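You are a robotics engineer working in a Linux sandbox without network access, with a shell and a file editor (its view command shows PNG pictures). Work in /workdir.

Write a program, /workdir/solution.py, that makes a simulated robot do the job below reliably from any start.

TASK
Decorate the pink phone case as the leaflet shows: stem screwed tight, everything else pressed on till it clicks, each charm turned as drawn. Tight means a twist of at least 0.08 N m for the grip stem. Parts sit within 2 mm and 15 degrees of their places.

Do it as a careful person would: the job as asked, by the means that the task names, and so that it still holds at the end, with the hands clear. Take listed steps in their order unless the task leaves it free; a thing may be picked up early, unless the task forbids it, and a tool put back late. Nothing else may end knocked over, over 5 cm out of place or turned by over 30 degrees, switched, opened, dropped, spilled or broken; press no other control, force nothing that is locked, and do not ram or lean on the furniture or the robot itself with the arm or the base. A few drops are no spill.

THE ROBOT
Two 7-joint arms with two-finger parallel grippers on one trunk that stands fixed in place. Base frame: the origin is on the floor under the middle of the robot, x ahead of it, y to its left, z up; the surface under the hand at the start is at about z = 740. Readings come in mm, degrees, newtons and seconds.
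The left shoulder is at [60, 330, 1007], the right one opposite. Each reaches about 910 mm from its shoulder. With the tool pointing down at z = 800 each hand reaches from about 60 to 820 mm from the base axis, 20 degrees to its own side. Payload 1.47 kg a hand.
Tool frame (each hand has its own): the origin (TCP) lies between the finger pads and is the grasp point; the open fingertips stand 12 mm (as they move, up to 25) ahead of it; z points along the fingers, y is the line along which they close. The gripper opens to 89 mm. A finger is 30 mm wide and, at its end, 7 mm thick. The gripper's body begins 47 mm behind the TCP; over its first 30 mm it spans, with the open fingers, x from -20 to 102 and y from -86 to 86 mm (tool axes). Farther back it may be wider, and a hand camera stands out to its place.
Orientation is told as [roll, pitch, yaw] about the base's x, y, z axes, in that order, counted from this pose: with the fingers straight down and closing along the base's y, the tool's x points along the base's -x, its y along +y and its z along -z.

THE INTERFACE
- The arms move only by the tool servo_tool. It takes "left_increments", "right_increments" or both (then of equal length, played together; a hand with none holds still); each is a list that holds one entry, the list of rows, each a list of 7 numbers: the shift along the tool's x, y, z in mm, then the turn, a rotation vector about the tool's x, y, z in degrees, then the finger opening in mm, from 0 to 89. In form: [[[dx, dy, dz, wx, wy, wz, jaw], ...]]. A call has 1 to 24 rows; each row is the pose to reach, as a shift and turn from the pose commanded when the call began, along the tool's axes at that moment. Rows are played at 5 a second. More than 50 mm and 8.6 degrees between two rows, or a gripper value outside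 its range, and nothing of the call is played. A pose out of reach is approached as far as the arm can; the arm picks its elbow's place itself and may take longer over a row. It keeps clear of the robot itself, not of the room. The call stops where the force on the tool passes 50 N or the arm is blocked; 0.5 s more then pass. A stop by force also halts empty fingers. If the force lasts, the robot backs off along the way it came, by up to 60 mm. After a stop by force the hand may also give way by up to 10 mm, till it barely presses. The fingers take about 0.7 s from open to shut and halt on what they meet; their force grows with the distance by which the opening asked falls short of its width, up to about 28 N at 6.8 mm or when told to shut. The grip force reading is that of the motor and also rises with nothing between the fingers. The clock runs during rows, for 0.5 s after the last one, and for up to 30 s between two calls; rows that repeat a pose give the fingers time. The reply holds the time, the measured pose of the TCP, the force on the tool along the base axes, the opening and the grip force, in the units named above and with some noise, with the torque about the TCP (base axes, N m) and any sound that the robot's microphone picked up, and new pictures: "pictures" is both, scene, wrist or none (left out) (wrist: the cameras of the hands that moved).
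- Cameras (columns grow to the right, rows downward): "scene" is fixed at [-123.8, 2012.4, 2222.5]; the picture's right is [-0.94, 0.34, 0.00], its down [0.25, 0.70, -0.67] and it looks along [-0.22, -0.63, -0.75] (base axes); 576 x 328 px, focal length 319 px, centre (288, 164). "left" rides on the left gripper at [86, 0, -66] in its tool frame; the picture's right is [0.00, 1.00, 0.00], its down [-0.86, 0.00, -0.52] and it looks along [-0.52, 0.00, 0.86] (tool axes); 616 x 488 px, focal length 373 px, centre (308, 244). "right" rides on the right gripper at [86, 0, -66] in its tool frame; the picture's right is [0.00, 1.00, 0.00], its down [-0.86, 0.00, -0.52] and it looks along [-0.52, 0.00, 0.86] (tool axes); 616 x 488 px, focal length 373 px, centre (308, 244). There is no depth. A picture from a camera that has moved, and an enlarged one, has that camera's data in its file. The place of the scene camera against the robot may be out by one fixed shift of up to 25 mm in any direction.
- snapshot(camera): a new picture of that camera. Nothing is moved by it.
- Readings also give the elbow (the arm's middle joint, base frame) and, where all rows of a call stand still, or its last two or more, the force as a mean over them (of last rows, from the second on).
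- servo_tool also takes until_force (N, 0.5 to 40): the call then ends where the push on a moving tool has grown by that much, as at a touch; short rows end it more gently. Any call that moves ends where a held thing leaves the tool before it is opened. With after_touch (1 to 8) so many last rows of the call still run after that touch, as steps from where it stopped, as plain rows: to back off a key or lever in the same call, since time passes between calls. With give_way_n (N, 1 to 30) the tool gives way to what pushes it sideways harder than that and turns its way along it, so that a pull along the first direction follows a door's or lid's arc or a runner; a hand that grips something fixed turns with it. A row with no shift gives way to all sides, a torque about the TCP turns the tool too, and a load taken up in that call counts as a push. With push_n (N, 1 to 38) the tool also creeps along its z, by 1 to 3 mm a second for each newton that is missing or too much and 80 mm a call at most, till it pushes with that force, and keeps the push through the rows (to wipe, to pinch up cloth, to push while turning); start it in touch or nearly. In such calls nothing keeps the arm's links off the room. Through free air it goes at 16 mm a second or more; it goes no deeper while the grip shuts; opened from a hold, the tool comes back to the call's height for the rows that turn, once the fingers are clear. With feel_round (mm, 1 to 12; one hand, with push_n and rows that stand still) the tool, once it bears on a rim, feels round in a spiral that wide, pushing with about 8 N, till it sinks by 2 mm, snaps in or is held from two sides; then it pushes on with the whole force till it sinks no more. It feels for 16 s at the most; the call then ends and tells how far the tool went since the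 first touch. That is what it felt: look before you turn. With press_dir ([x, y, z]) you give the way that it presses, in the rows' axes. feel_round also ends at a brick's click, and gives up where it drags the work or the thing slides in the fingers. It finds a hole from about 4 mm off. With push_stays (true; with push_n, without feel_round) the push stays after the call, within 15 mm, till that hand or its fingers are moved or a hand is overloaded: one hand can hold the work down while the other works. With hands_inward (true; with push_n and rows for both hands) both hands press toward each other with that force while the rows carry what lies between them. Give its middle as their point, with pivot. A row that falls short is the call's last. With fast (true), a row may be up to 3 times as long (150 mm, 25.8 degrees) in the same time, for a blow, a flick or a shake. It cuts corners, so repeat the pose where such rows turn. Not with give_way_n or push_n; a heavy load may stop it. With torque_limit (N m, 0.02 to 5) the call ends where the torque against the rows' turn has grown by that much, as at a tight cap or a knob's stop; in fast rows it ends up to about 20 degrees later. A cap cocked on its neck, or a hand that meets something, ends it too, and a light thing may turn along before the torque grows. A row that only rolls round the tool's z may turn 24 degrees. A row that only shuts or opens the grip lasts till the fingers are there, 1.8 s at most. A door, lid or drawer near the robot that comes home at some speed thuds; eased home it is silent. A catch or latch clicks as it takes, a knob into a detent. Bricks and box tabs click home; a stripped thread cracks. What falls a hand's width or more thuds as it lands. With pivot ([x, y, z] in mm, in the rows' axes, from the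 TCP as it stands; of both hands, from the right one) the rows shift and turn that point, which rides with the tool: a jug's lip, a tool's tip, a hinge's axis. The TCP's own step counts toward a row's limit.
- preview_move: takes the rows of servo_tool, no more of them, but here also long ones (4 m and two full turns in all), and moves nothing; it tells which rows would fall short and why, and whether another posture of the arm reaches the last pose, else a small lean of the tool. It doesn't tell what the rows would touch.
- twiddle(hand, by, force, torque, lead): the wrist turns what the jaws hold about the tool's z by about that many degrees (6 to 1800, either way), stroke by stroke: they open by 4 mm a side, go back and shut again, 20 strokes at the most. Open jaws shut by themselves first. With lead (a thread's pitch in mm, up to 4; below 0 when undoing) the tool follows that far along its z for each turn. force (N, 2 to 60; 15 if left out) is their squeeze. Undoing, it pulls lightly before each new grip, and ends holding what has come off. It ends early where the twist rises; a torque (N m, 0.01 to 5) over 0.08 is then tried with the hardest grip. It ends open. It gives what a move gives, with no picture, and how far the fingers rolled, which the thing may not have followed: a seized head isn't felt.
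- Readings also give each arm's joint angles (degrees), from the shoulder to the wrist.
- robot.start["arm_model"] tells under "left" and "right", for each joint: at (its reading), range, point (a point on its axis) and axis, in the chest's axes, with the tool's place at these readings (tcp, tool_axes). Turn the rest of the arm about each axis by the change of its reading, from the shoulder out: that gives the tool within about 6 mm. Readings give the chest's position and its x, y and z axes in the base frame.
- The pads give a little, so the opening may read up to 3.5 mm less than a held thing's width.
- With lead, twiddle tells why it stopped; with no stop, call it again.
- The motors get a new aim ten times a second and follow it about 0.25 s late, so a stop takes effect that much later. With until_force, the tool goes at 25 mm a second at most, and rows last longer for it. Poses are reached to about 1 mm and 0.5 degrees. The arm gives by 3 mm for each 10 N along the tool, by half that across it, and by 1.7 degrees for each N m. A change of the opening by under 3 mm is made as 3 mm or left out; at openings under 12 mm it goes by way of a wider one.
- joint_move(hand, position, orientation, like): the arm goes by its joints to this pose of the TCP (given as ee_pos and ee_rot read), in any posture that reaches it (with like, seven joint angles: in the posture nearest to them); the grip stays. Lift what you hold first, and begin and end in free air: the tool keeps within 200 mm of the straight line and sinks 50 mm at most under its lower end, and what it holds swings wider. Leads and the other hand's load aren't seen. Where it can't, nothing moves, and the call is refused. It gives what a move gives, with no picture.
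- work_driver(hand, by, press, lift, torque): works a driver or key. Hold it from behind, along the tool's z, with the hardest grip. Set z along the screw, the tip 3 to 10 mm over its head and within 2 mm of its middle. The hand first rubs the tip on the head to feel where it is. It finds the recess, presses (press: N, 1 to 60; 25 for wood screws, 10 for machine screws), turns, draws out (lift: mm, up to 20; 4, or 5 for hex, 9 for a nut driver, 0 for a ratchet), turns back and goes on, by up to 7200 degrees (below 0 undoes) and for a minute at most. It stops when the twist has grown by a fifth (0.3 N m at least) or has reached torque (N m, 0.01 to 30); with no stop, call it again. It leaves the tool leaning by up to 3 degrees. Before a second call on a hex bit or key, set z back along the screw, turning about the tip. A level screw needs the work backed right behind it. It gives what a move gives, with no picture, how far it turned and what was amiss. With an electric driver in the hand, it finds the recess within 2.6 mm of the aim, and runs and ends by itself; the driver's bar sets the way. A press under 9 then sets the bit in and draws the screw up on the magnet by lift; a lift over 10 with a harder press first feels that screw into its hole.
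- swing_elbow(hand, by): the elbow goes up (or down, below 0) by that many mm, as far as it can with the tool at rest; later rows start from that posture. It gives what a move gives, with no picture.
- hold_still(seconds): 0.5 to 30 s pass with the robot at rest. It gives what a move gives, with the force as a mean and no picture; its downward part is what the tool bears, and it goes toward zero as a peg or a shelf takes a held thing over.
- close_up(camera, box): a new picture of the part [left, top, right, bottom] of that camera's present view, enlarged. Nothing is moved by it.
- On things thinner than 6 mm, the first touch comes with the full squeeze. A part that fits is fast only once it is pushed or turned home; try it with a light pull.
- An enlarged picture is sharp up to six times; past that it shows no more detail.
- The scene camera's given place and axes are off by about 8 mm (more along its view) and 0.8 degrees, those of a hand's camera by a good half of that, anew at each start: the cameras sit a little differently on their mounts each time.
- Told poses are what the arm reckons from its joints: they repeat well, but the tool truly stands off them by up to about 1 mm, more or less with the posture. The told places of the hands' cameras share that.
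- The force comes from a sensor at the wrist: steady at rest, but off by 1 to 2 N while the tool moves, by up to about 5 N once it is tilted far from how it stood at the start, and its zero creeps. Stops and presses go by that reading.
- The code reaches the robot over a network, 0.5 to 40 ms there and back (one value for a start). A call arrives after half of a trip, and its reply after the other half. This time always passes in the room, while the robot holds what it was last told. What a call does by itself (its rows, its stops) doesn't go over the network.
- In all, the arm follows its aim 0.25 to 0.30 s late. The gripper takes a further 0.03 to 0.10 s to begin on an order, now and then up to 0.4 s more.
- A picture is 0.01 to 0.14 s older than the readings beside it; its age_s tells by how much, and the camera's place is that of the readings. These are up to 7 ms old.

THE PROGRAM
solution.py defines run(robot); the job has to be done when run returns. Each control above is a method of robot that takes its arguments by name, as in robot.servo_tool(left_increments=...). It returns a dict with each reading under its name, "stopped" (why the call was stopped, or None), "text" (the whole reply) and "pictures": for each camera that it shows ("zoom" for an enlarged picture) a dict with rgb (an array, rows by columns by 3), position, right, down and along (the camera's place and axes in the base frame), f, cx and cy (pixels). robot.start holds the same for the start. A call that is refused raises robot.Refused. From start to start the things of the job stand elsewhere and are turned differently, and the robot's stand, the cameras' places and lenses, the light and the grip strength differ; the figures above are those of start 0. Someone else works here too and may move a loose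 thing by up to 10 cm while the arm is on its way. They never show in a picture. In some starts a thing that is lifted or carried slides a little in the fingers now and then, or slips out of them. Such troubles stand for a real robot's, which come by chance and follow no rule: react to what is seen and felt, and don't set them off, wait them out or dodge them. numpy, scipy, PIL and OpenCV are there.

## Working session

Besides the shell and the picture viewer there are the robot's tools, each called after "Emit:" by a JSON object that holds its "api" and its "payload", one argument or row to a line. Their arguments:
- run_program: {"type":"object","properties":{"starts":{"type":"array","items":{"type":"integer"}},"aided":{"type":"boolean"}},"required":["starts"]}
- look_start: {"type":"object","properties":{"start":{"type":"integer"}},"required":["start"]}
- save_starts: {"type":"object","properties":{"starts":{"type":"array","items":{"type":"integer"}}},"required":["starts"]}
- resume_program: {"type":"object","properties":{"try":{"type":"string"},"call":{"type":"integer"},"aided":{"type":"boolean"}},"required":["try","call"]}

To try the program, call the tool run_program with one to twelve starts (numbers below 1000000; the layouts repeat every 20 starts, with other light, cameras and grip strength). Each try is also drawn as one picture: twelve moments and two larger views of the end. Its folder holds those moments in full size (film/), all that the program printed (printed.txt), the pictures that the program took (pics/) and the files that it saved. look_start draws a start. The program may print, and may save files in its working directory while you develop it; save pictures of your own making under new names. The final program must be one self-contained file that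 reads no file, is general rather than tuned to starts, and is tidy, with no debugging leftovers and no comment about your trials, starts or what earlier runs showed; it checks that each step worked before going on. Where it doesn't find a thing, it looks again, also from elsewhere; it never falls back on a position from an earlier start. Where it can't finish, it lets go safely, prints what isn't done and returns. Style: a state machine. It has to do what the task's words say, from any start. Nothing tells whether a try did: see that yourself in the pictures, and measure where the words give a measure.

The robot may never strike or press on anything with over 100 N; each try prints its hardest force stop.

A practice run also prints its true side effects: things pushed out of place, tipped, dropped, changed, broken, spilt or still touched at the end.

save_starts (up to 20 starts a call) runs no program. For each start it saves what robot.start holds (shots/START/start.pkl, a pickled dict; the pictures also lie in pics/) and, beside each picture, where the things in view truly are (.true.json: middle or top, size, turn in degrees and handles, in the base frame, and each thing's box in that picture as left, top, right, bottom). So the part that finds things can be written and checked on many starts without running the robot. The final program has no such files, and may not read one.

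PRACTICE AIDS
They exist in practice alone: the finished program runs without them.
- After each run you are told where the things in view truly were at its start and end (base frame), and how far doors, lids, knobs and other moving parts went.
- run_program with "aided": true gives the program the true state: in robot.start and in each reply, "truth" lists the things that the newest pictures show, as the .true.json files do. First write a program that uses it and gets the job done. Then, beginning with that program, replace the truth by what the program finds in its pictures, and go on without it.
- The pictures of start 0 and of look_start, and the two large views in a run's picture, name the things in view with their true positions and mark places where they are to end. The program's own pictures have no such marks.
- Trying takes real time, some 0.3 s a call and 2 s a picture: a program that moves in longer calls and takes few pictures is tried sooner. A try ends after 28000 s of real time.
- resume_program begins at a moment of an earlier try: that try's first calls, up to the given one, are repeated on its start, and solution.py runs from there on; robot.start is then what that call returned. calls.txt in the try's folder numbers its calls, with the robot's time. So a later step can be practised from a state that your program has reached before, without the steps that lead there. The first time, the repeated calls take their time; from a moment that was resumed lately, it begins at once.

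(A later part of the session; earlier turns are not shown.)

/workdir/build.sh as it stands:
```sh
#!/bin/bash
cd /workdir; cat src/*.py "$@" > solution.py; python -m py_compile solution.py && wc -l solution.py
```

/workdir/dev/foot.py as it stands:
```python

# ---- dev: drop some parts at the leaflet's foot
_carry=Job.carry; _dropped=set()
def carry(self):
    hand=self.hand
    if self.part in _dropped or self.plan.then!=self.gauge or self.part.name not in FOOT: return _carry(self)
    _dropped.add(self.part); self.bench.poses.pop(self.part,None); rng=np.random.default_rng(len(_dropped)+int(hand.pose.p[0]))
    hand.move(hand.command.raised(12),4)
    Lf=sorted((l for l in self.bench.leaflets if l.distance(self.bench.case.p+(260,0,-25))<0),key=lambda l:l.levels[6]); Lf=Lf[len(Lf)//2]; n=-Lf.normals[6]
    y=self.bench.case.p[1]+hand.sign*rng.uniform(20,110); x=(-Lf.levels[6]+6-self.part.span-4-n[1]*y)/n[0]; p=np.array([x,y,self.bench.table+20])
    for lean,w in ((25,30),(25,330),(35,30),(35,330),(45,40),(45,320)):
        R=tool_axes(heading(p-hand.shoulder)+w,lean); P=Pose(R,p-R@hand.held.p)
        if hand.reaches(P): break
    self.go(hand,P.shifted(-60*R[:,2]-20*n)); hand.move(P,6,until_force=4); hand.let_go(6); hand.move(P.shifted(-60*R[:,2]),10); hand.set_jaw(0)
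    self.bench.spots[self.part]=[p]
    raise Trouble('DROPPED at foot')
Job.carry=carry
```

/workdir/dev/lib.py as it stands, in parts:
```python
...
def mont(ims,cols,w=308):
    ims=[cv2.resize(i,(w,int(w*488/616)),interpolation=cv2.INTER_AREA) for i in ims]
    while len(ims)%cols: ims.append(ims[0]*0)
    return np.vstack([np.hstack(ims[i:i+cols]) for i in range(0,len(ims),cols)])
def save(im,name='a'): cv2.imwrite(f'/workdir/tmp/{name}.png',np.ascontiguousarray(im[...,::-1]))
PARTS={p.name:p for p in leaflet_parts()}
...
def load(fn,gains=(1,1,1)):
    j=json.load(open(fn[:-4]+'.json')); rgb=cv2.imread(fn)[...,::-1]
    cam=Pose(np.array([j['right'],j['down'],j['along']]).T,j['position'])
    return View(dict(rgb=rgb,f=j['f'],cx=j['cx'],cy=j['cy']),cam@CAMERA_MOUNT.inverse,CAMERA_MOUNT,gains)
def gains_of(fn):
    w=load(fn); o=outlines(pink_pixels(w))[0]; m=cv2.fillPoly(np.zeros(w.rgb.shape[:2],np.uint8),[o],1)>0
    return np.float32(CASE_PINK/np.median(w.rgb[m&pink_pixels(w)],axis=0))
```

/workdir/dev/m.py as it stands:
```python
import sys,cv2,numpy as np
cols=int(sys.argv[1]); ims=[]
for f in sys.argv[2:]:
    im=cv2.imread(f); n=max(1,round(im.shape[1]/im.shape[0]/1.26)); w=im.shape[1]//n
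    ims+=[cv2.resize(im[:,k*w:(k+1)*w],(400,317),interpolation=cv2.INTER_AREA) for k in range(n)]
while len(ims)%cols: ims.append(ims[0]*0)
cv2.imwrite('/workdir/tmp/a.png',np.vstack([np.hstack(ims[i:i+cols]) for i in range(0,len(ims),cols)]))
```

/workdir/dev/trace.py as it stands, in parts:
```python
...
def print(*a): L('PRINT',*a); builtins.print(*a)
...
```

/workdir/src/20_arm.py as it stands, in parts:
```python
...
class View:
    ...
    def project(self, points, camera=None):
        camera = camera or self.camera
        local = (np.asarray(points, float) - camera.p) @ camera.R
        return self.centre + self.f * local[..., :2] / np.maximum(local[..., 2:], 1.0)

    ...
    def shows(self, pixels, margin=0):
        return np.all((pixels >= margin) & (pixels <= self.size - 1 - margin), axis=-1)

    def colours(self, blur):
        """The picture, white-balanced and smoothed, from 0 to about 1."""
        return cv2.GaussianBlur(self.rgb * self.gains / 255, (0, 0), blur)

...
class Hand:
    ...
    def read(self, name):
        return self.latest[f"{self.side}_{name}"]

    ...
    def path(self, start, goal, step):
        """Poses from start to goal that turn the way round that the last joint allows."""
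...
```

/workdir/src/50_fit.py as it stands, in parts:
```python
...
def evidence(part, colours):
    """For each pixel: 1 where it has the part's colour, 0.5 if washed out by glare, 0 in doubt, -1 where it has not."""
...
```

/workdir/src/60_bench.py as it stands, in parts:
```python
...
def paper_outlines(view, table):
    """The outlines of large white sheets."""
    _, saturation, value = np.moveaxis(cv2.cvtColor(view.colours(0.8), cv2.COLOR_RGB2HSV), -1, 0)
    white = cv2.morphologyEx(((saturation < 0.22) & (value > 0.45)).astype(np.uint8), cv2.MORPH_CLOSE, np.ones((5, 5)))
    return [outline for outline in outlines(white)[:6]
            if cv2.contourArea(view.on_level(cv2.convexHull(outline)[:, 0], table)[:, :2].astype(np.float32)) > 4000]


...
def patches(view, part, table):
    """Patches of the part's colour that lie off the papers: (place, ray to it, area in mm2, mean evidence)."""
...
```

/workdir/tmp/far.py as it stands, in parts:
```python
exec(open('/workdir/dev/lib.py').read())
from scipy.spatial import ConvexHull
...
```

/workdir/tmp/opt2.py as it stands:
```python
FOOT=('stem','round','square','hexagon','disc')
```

Emit:
{"api": "run_program", "payload": {
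  "starts": [99,96,85],
  "aided": true
}}

```text
start 99: the program ran to its end; ended at 718 s after 428 calls; force stops 0; side effects: none; picture: runs/042_start99/film.png
truly, at the start (base frame, mm): star charm middle [583.0, 230.0, 758.0], turned 11.0 degrees; round charm middle [698.0, 220.0, 754.0], turned -90.0 degrees; triangle charm middle [675.0, -131.0, 754.0], turned -115.0 degrees; square charm middle [645.0, 229.0, 758.0], turned 27.0 degrees; heart charm middle [615.0, -123.0, 758.0], turned -108.0 degrees; diamond charm middle [709.0, -120.0, 758.0], turned -20.0 degrees; hexagon charm middle [704.0, 260.0, 758.0], turned -108.0 degrees; camera guard middle [474.0, 240.0, 744.0], turned 66.0 degrees; grip stem middle [598.0, -80.0, 759.0], turned -90.0 degrees; grip disc middle [758.0, -8.0, 745.0], turned 175.0 degrees; oval charm middle [623.0, 270.0, 754.0], turned -65.0 degrees; charm case middle [638.0, 70.0, 762.0], turned -90.0 degrees; pentagon charm middle [649.0, -80.0, 754.0], turned -65.0 degrees
truly, at the end (base frame, mm): star charm middle [704.0, 51.0, 771.0], turned -18.0 degrees; round charm middle [671.0, 50.0, 771.0], turned -106.0 degrees; triangle charm middle [607.0, 96.0, 771.0], turned -91.0 degrees; square charm middle [604.0, 46.0, 771.0], turned 0.0 degrees; heart charm middle [586.0, 71.0, 771.0], turned -91.0 degrees; diamond charm middle [568.0, 96.0, 771.0], turned 89.0 degrees; hexagon charm middle [568.0, 46.0, 771.0], turned -150.0 degrees; camera guard middle [684.0, 90.0, 770.0], turned 90.0 degrees; grip disc middle [633.0, 71.0, 787.0], turned 178.0 degrees; purple lead middle [538.0, 565.0, 742.0]; oval charm middle [623.0, 270.0, 754.0], turned -65.0 degrees
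stem: the hand fell short of its goal
round: the hand fell short of its goal
square: the hand fell short of its goal
hexagon: the hand fell short of its goal
disc: the hand fell short of its goal
The case is decorated.

start 96: the program ran to its end; ended at 761 s after 442 calls; force stops 0; side effects: none; picture: runs/042_start96/film.png
truly, at the start (base frame, mm): star charm middle [599.0, 170.0, 754.0], turned -70.0 degrees; round charm middle [648.0, 170.0, 754.0], turned -90.0 degrees; triangle charm middle [625.0, -181.0, 754.0], turned -115.0 degrees; square charm middle [658.0, 233.0, 758.0], turned 164.0 degrees; heart charm middle [550.0, -190.0, 758.0], turned -117.0 degrees; diamond charm middle [648.0, -130.0, 754.0], turned -120.0 degrees; hexagon charm middle [623.0, 220.0, 754.0], turned -75.0 degrees; camera guard middle [442.0, 114.0, 744.0], turned 165.0 degrees; grip stem middle [548.0, -130.0, 759.0], turned -90.0 degrees; grip disc middle [536.0, -59.0, 745.0], turned 94.0 degrees; pentagon charm middle [599.0, -130.0, 754.0], turned -65.0 degrees; oval charm middle [573.0, 220.0, 754.0], turned -65.0 degrees; charm case middle [588.0, 20.0, 762.0], turned -90.0 degrees
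truly, at the end (base frame, mm): star charm middle [654.0, -1.0, 771.0], turned -90.0 degrees; round charm middle [621.0, -1.0, 771.0], turned -105.0 degrees; triangle charm middle [557.0, 45.0, 771.0], turned -90.0 degrees; square charm middle [555.0, -5.0, 771.0], turned 91.0 degrees; heart charm middle [536.0, 20.0, 771.0], turned -90.0 degrees; diamond charm middle [518.0, 44.0, 771.0], turned -91.0 degrees; hexagon charm middle [519.0, -6.0, 771.0], turned -89.0 degrees; camera guard middle [634.0, 39.0, 770.0], turned 90.0 degrees; grip stem middle [583.0, 20.0, 776.0], turned 103.0 degrees; grip disc middle [583.0, 20.0, 787.0], turned 104.0 degrees; purple lead middle [488.0, 515.0, 742.0]
stem: the hand fell short of its goal
guard: it is no longer where it was
round: the hand fell short of its goal
square: the hand fell short of its goal
hexagon: the hand fell short of its goal
disc: the hand fell short of its goal
The case is decorated.

start 85: the program ran to its end; ended at 711 s after 437 calls; force stops 0; side effects: none; picture: runs/042_start85/film.png
truly, at the start (base frame, mm): star charm middle [499.0, 220.0, 754.0], turned -70.0 degrees; round charm middle [537.0, 221.0, 758.0], turned 44.0 degrees; triangle charm middle [525.0, -131.0, 754.0], turned -115.0 degrees; square charm middle [457.0, 237.0, 758.0], turned 69.0 degrees; heart charm middle [470.0, -119.0, 758.0], turned -76.0 degrees; diamond charm middle [548.0, -80.0, 754.0], turned -120.0 degrees; hexagon charm middle [532.0, 259.0, 758.0], turned 5.0 degrees; camera guard middle [629.0, 263.0, 744.0], turned 121.0 degrees; grip stem middle [448.0, -80.0, 759.0], turned -90.0 degrees; grip disc middle [462.0, -13.0, 745.0], turned 1.0 degrees; oval charm middle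 [473.0, 270.0, 754.0], turned -65.0 degrees; pentagon charm middle [499.0, -80.0, 754.0], turned -65.0 degrees; charm case middle [488.0, 70.0, 762.0], turned -90.0 degrees; small purple plug middle [507.0, 541.0, 744.0], turned -90.0 degrees
truly, at the end (base frame, mm): star charm middle [554.0, 49.0, 771.0], turned -90.0 degrees; round charm middle [521.0, 49.0, 771.0], turned 30.0 degrees; triangle charm middle [457.0, 95.0, 771.0], turned -90.0 degrees; square charm middle [454.0, 45.0, 771.0], turned 90.0 degrees; heart charm middle [436.0, 70.0, 771.0], turned -90.0 degrees; diamond charm middle [418.0, 95.0, 771.0], turned -91.0 degrees; hexagon charm middle [418.0, 45.0, 771.0], turned -30.0 degrees; camera guard middle [534.0, 89.0, 770.0], turned 90.0 degrees; grip stem middle [483.0, 70.0, 776.0], turned 107.0 degrees; grip disc middle [483.0, 70.0, 787.0], turned 11.0 degrees; oval charm middle [473.0, 270.0, 754.0], turned -65.0 degrees; pocket power bank middle [623.0, 595.0, 771.0], turned -90.0 degrees; charm case middle [487.0, 70.0, 762.0], turned -90.0 degrees
stem: the hand fell short of its goal
round: the hand fell short of its goal
square: the hand fell short of its goal
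hexagon: the hand fell short of its goal
disc: the hand fell short of its goal
The case is decorated.
```

```bash
cd /workdir && python3 dev/sum.py 042 | cut -c1-200; n=$(grep -n "fell short" runs/042_start85/trace.txt | head -1 | cut -d: -f1); sed -n "$((n-8)),$((n+8))p" runs/042_start85/trace.txt | cut -c1-200
```

```text
##### 042_start85

42.1 stem: T0 l(gaug,0,0,0) !!the hand fell short of its goal RECOVER =>z776 y107 T0
199.3 guard: T1 l(gaug,0,0,-0) =>z770 y91 T0
248.7 round: T0 l(gaug,0,0,0) !!the hand fell short of its goal RECOVER =>z771 y30 T0
302.9 star: T0 l(gaug,90,0,-0) =>z771 y-90 T0
347.7 heart: T2 r(gaug,90,0,0) =>z771 y-90 T0
395.8 square: T0 l(gaug,0,0,-7) !!the hand fell short of its goal RECOVER =>z771 y90 T0
470.6 triangle: T1 r(gaug,-90,0,-4) =>z771 y-90 T0
522.3 hexagon: T2 l(gaug,90,0,-0) !!the hand fell short of its goal RECOVER =>z771 y-30 T0
584.0 diamond: T0 r(gaug,-36,0,0) =>z771 y-91 T0
634.3 disc: T0 l(gaug,0,0,0) !!the hand fell short of its goal RECOVER =>z787 y11 T0 FINISH !!The case is decorated.
##### 042_start96

44.1 stem: T0 r(gaug,0,0,0) !!the hand fell short of its goal RECOVER =>z776 y103 T0
190.0 guard: T0 l(gaug,0,0,-0) !!it is no longer where it was RECOVER
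210.9 guard: T0 r(gaug,0,0,-0) =>z770 y90 T0
274.1 round: T0 l(gaug,0,0,0) !!the hand fell short of its goal RECOVER =>z771 y-105 T0
343.2 star: T0 l(gaug,90,0,-0) =>z771 y-90 T0
387.9 heart: T2 r(gaug,90,0,0) =>z771 y-90 T0
438.8 square: T2 l(gaug,0,0,-7) !!the hand fell short of its goal RECOVER =>z771 y91 T0
505.1 triangle: T1 r(gaug,-90,0,-4) =>z771 y-90 T0
555.2 hexagon: T1 l(gaug,90,0,-0) !!the hand fell short of its goal RECOVER =>z771 y-89 T0
624.8 diamond: T0 r(gaug,-36,0,0) =>z771 y-90 T0
678.2 disc: T0 r(gaug,0,0,-4) !!the hand fell short of its goal RECOVER =>z787 y104 T0 FINISH !!The case is decorated.
##### 042_start99

44.3 stem: T0 r(gaug,0,0,0) !!the hand fell short of its goal RECOVER =>z776 y101 T0
189.2 guard: T0 l(gaug,0,0,-0) =>z770 y90 T0
236.0 round: T0 l(gaug,0,0,0) !!the hand fell short of its goal RECOVER =>z771 y-106 T0
294.4 star: T0 l(gaug,-90,0,0) =>z771 y-18 T0
340.1 heart: T30 r(gaug,0,0,7) =>z771 y-90 T0
389.1 square: T0 l(gaug,0,0,-7) !!the hand fell short of its goal RECOVER =>z771 y0 T0
461.9 triangle: T1 r(gaug,-90,0,-0) =>z771 y-90 T0
512.5 hexagon: T0 l(gaug,90,0,-0) !!the hand fell short of its goal RECOVER =>z771 y-150 T0
578.3 diamond: T0 r(gaug,-36,0,0) =>z771 y90 T0
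625.8 disc: T0 l(gaug,0,16,-10) !!the hand fell short of its goal RECOVER =>z787 y178 T0 FINISH !!The case is decorated.
  61.7    #49 l [447.8 -79.1 779.7] w130 E51 F [0.  0.  0.1] gap 33.3
  63.1    #50 l [447.9 -79.1 779.7] w130 E51 F [0.1 0.2 0.1] gap 25.7
  64.5    #51 l [448.6 -79.1 791.9] w130 E51 F [ 0.  -0.2 -0.3] gap 25.7
  69.8    #52 l [569.9  15.3 818.7] w264 E-10 F [-0.2  0.   0.2] gap 25.7
  72.8    #53 l [566.1 101.7 821.9] w330 E-25 F [-0.1 -0.3  0.4] gap 25.7
  74.2    #54 l [566.2 101.5 822. ] w330 E-25 F [ 0.  -0.3  0.4] gap 25.7
  75.5    #55 l [566.2 101.5 822. ] w330 E-25 F [ 0.  -0.3  0.2] gap 25.7
  76.9    #56 l [566.3 101.5 822. ] w330 E-24 F [-0.2 -0.4  0. ] gap 25.7
  76.9 PRINT stem: the hand fell short of its goal
  76.9 == recover stem
  77.7    #57 l [566.3 101.5 822. ] w330 E-24 F [ 0.  -0.5  0.1] gap 25.7
  79.2    #58 l [564.4 100.8 824.9] w330 E-25 F [ 0.2 -0.6  0.1] gap 25.7
  80.8    #59 l [563.1 102.  844.4] w330 E-27 F [ 0.  -0.4  0.2] gap 25.7
  80.8 == carry stem
  82.2    #60 l [561.9 102.8 857. ] w329 E-27 F [-0.1 -0.5  0.3] gap 25.7
  87.5    #61 l [497.6  75.8 840. ] w170 E13 F [ 0.  -0.2 -0.3] gap 25.7
  89.5    #62 l [484.4  69.6 837.2] w131 E18 F [-0.2  0.1 -0.4] gap 25.7
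```

```bash
cd /workdir && sed -i 's/for lean,w in ((25,30),(25,330),(35,30),(35,330),(45,40),(45,320)):/for lean,w in ((30,180),(38,180),(46,180)):/' dev/foot.py && ./build.sh dev/trace.py dev/foot.py tmp/opt2.py
```

```text
1755 solution.py
```

Emit:
{"api": "run_program", "payload": {
  "starts": [99,96,85],
  "aided": true
}}

```text
start 99: the program ran to its end; ended at 470 s after 279 calls; force stops 0; side effects: none; picture: runs/043_start99/film.png
truly, at the start (base frame, mm): star charm middle [583.0, 230.0, 758.0], turned 11.0 degrees; round charm middle [698.0, 220.0, 754.0], turned -90.0 degrees; triangle charm middle [675.0, -131.0, 754.0], turned -115.0 degrees; square charm middle [645.0, 229.0, 758.0], turned 27.0 degrees; heart charm middle [615.0, -123.0, 758.0], turned -108.0 degrees; diamond charm middle [709.0, -120.0, 758.0], turned -20.0 degrees; hexagon charm middle [704.0, 260.0, 758.0], turned -108.0 degrees; camera guard middle [474.0, 240.0, 744.0], turned 66.0 degrees; grip stem middle [598.0, -80.0, 759.0], turned -90.0 degrees; grip disc middle [758.0, -8.0, 745.0], turned 175.0 degrees; oval charm middle [623.0, 270.0, 754.0], turned -65.0 degrees; charm case middle [638.0, 70.0, 762.0], turned -90.0 degrees; pentagon charm middle [649.0, -80.0, 754.0], turned -65.0 degrees
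truly, at the end (base frame, mm): star charm middle [583.0, 230.0, 758.0], turned 11.0 degrees; round charm middle [698.0, 220.0, 754.0], turned -90.0 degrees; triangle charm middle [675.0, -131.0, 754.0], turned -115.0 degrees; square charm middle [645.0, 229.0, 758.0], turned 27.0 degrees; heart charm middle [615.0, -123.0, 758.0], turned -108.0 degrees; diamond charm middle [709.0, -120.0, 758.0], turned -20.0 degrees; hexagon charm middle [704.0, 260.0, 758.0], turned -108.0 degrees; camera guard middle [474.0, 240.0, 744.0], turned 66.0 degrees; grip stem middle [822.0, -15.0, 751.0], turned -5.0 degrees; grip disc middle [758.0, -8.0, 745.0], turned 175.0 degrees; purple lead middle [538.0, 565.0, 742.0]; oval charm middle [623.0, 270.0, 754.0], turned -65.0 degrees
stem: DROPPED at foot
stem: it is nowhere to be seen
stem: it is nowhere to be seen
stem: it is nowhere to be seen
Not done: stem, guard, round, star, heart, square, triangle, hexagon, diamond, disc

start 96: the program ran to its end; ended at 489 s after 310 calls; force stops 0; side effects: none; picture: runs/043_start96/film.png
truly, at the start (base frame, mm): star charm middle [599.0, 170.0, 754.0], turned -70.0 degrees; round charm middle [648.0, 170.0, 754.0], turned -90.0 degrees; triangle charm middle [625.0, -181.0, 754.0], turned -115.0 degrees; square charm middle [658.0, 233.0, 758.0], turned 164.0 degrees; heart charm middle [550.0, -190.0, 758.0], turned -117.0 degrees; diamond charm middle [648.0, -130.0, 754.0], turned -120.0 degrees; hexagon charm middle [623.0, 220.0, 754.0], turned -75.0 degrees; camera guard middle [442.0, 114.0, 744.0], turned 165.0 degrees; grip stem middle [548.0, -130.0, 759.0], turned -90.0 degrees; grip disc middle [536.0, -59.0, 745.0], turned 94.0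 degrees; pentagon charm middle [599.0, -130.0, 754.0], turned -65.0 degrees; oval charm middle [573.0, 220.0, 754.0], turned -65.0 degrees; charm case middle [588.0, 20.0, 762.0], turned -90.0 degrees
truly, at the end (base frame, mm): star charm middle [599.0, 170.0, 754.0], turned -70.0 degrees; round charm middle [648.0, 170.0, 754.0], turned -90.0 degrees; triangle charm middle [625.0, -181.0, 754.0], turned -115.0 degrees; square charm middle [658.0, 233.0, 758.0], turned 164.0 degrees; heart charm middle [550.0, -190.0, 758.0], turned -117.0 degrees; diamond charm middle [648.0, -130.0, 754.0], turned -120.0 degrees; hexagon charm middle [623.0, 220.0, 754.0], turned -75.0 degrees; camera guard middle [442.0, 114.0, 744.0], turned 165.0 degrees; grip stem middle [754.0, -25.0, 751.0], turned 170.0 degrees; grip disc middle [536.0, -59.0, 745.0], turned 94.0 degrees; purple lead middle [488.0, 515.0, 742.0]; oval charm middle [573.0, 220.0, 754.0], turned -65.0 degrees
stem: DROPPED at foot
stem: it is nowhere to be seen
stem: it is nowhere to be seen
stem: it is nowhere to be seen
Not done: stem, guard, round, star, heart, square, triangle, hexagon, diamond, disc

start 85: the program ran to its end; ended at 528 s after 339 calls; force stops 0; side effects: none; picture: runs/043_start85/film.png
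truly, at the start (base frame, mm): star charm middle [499.0, 220.0, 754.0], turned -70.0 degrees; round charm middle [537.0, 221.0, 758.0], turned 44.0 degrees; triangle charm middle [525.0, -131.0, 754.0], turned -115.0 degrees; square charm middle [457.0, 237.0, 758.0], turned 69.0 degrees; heart charm middle [470.0, -119.0, 758.0], turned -76.0 degrees; diamond charm middle [548.0, -80.0, 754.0], turned -120.0 degrees; hexagon charm middle [532.0, 259.0, 758.0], turned 5.0 degrees; camera guard middle [629.0, 263.0, 744.0], turned 121.0 degrees; grip stem middle [448.0, -80.0, 759.0], turned -90.0 degrees; grip disc middle [462.0, -13.0, 745.0], turned 1.0 degrees; oval charm middle [473.0, 270.0, 754.0], turned -65.0 degrees; pentagon charm middle [499.0, -80.0, 754.0], turned -65.0 degrees; charm case middle [488.0, 70.0, 762.0], turned -90.0 degrees; small purple plug middle [507.0, 541.0, 744.0], turned -90.0 degrees
truly, at the end (base frame, mm): star charm middle [499.0, 220.0, 754.0], turned -70.0 degrees; round charm middle [537.0, 221.0, 758.0], turned 44.0 degrees; triangle charm middle [525.0, -131.0, 754.0], turned -115.0 degrees; square charm middle [457.0, 237.0, 758.0], turned 69.0 degrees; heart charm middle [470.0, -119.0, 758.0], turned -76.0 degrees; diamond charm middle [548.0, -80.0, 754.0], turned -120.0 degrees; hexagon charm middle [532.0, 259.0, 758.0], turned 5.0 degrees; camera guard middle [629.0, 263.0, 744.0], turned 121.0 degrees; grip stem middle [652.0, 89.0, 751.0], turned -51.0 degrees; grip disc middle [462.0, -13.0, 745.0], turned 1.0 degrees; oval charm middle [473.0, 270.0, 754.0], turned -65.0 degrees; pocket power bank middle [623.0, 595.0, 771.0], turned -90.0 degrees; charm case middle [488.0, 70.0, 762.0], turned -90.0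 degrees; pentagon charm middle [499.0, -80.0, 754.0], turned -65.0 degrees
stem: DROPPED at foot
stem: it is nowhere to be seen
stem: it is nowhere to be seen
stem: it is nowhere to be seen
Not done: stem, guard, round, star, heart, square, triangle, hexagon, diamond, disc
```

```bash
cd /workdir && for s in 85 96 99; do grep " fit \|PRINT" runs/043_start$s/trace.txt | cut -c1-140 | head -9; done; python3 dev/m.py 4 $(for s in 85 96 99; do ls runs/043_start$s/f*inspect.jpg | sed -n 2,3p; done)
```

```text
  46.5  fit inspect [448.15 -80.   752.35] tilt 0.5 yaw -1.5 score 131 out 0.85 amiss 0.02 err [0.2 0.  0.4] T0
  55.5  fit see_source [447.79 -78.99 752.36] tilt 0.5 yaw -145.4 score 73 out 0.81 amiss 0.06 err [-0.2  1.   0.4] T0
  77.2 PRINT stem: DROPPED at foot
 119.9  fit inspect [552.67  85.52 758.92] tilt 52.4 yaw 2.9 score -1168 out 0.32 amiss 1.93 err [-97.4   1.7  12.2] T12
 123.6  fit inspect [518.64  82.42 784.2 ] tilt 124.1 yaw -52.3 score -997 out 0.18 amiss 1.06 err [-130.4   -1.6   29.3] T12
 156.3  fit inspect [535.7   88.4  791.81] tilt 175.0 yaw -175.3 score -1149 out 0.24 amiss 1.00 err [-116.6   -0.1   33.8] T12
 162.2  fit inspect [122.81 369.43 639.26] tilt 121.7 yaw -148.0 score -1117 out 0.10 amiss 17.58 err [-523.5  282.  -115.4] T12
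 171.6  fit inspect [497.2  -78.48 745.98] tilt 103.9 yaw 31.1 score -209 out 0.26 amiss 0.23 err [-151.9 -173.6   -6.7] T12
 212.0  fit inspect [531.77  80.03 790.96] tilt 124.5 yaw -12.4 score -1022 out 0.21 amiss 0.99 err [-119.6   -3.2   36. ] T12
  50.4  fit inspect [ 547.47 -130.23  753.02] tilt 0.3 yaw 0.3 score 124 out 0.85 amiss 0.03 err [-0.5 -0.2  1. ] T0
  55.5  fit see_source [ 547.43 -129.88  753.02] tilt 0.6 yaw 10.5 score 108 out 0.95 amiss 0.00 err [-0.6  0.2  1. ] T0
  73.5 PRINT stem: DROPPED at foot
  95.0  fit inspect [ 595.81 -128.65  746.21] tilt 105.2 yaw 97.1 score -220 out 0.27 amiss 0.23 err [-152.2 -106.8   -6.6] T0
 131.5  fit inspect [ 595.68 -129.07  746.1 ] tilt 105.0 yaw 90.0 score -211 out 0.27 amiss 0.23 err [-152.3 -107.1   -6.7] T0
 143.9  fit inspect [572.89 217.91 749.01] tilt 89.1 yaw 12.0 score -230 out 0.20 amiss 0.23 err [-182.6  249.7   -1.9] T0
 150.7  fit inspect [630.84  28.36 792.52] tilt 125.1 yaw -15.1 score -928 out 0.21 amiss 0.94 err [-122.8   59.1   37.5] T0
 190.9  fit inspect [ 597.73 -128.27  746.24] tilt 105.7 yaw -2.7 score -209 out 0.27 amiss 0.22 err [-156.4 -110.    -6.7] T0
 210.7  fit inspect [640.49  36.48 789.18] tilt 177.4 yaw -178.4 score -1341 out 0.08 amiss 1.19 err [-113.7   61.7   31.2] T0
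  49.8  fit inspect [598.23 -79.35 752.76] tilt 0.4 yaw 1.9 score 120 out 0.85 amiss 0.02 err [0.3 0.7 0.8] T0
  53.8  fit see_source [597.8  -79.73 752.76] tilt 0.5 yaw -158.2 score 70 out 0.89 amiss 0.02 err [-0.2  0.2  0.8] T0
  71.6 PRINT stem: DROPPED at foot
  88.9  fit inspect [646.65 -76.61 747.89] tilt 105.2 yaw 32.2 score -235 out 0.23 amiss 0.21 err [-172.4  -67.7   -4.9] T0
 124.0  fit inspect [646.41 -77.02 747.28] tilt 104.7 yaw 33.6 score -229 out 0.22 amiss 0.21 err [-172.5  -68.1   -5.5] T0
 137.0  fit inspect [625.1  269.04 748.05] tilt 87.2 yaw 23.1 score -216 out 0.25 amiss 0.24 err [-199.8  290.4   -2.6] T0
 155.9  fit inspect [646.5  -77.7  746.42] tilt 106.0 yaw 32.5 score -232 out 0.26 amiss 0.23 err [-172.7  -68.8   -6.5] T0
 164.2  fit inspect [ 333.7  -339.52  759.33] tilt 55.4 yaw 5.3 score -279 out 0.26 amiss 0.35 err [-493.9 -323.3   12.3] T0
 182.5  fit inspect [625.81 268.57 744.07] tilt 20.1 yaw -7.6 score -254 out 0.29 amiss 0.25 err [-198.6  283.7   -0.4] T0
```

View /workdir/tmp/a.png

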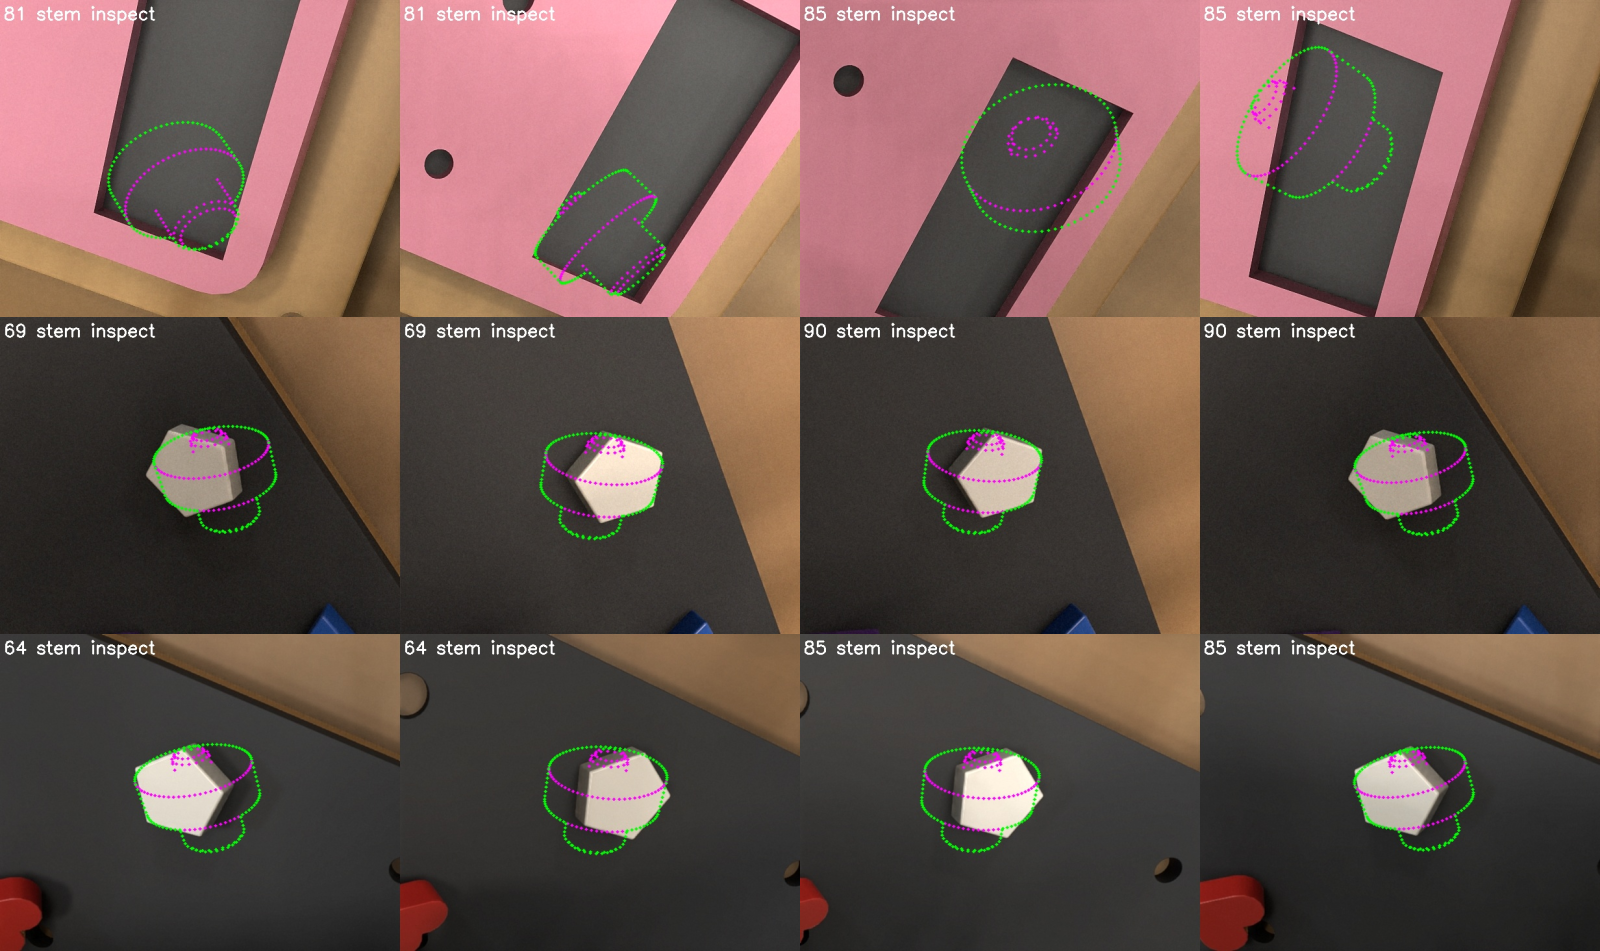

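```bash
cd /workdir && cat > tmp/srch.py <<'E'
exec(open('/workdir/dev/lib.py').read())
ims=[]
for s,t in ((85,(652,89,751)),(96,(754,-25,751)),(99,(822,-15,751))):
    d='runs/043_start%d/pics/'%s; fs=sorted(glob.glob(d+'*[tf].png')); G={k:gains_of([f for f in fs if k in f][4]) for k in('left','right')}; n=0
    for f in fs:
        if 'scene' in f or int(os.path.basename(f)[:3])<56: continue
        v=load(f,G['left' if 'left' in f else 'right']); px=v.project(np.array(t,float))
        if not v.shows(px,30): continue
        n+=1
        if n>4: break
        b=evidence(PARTS['stem'],v.colours(0.7)); im=np.clip(v.rgb*v.gains,0,255).astype(np.uint8); e=cv2.cvtColor(np.uint8(127+127*b),cv2.COLOR_GRAY2RGB)
        for o in paper_outlines(v,740): cv2.polylines(e,[cv2.convexHull(o)],True,(255,0,0),1)
        x,y=np.clip(px,(77,61),v.size-(78,62)).astype(int)
        ims+=[im[y-61:y+61,x-77:x+77],e[y-61:y+61,x-77:x+77]]
        print(s,f[-14:],[(p[0].round(),round(p[2])) for p in patches(v,PARTS['stem'],740) if np.linalg.norm(p[0]-t)<40])
save(mont(ims,4,340))
E
python3 tmp/srch.py
```

```text
85 /088_right.png []
85 s/094_left.png []
85 s/108_left.png []
85 s/110_left.png []
96 /075_right.png []
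96 /078_right.png []
96 s/094_left.png []
96 s/096_left.png []
99 /070_right.png [(array([805., -13., 752.]), 38)]
99 /072_right.png []
99 s/089_left.png [(array([804., -14., 752.]), 52)]
99 s/091_left.png []
```

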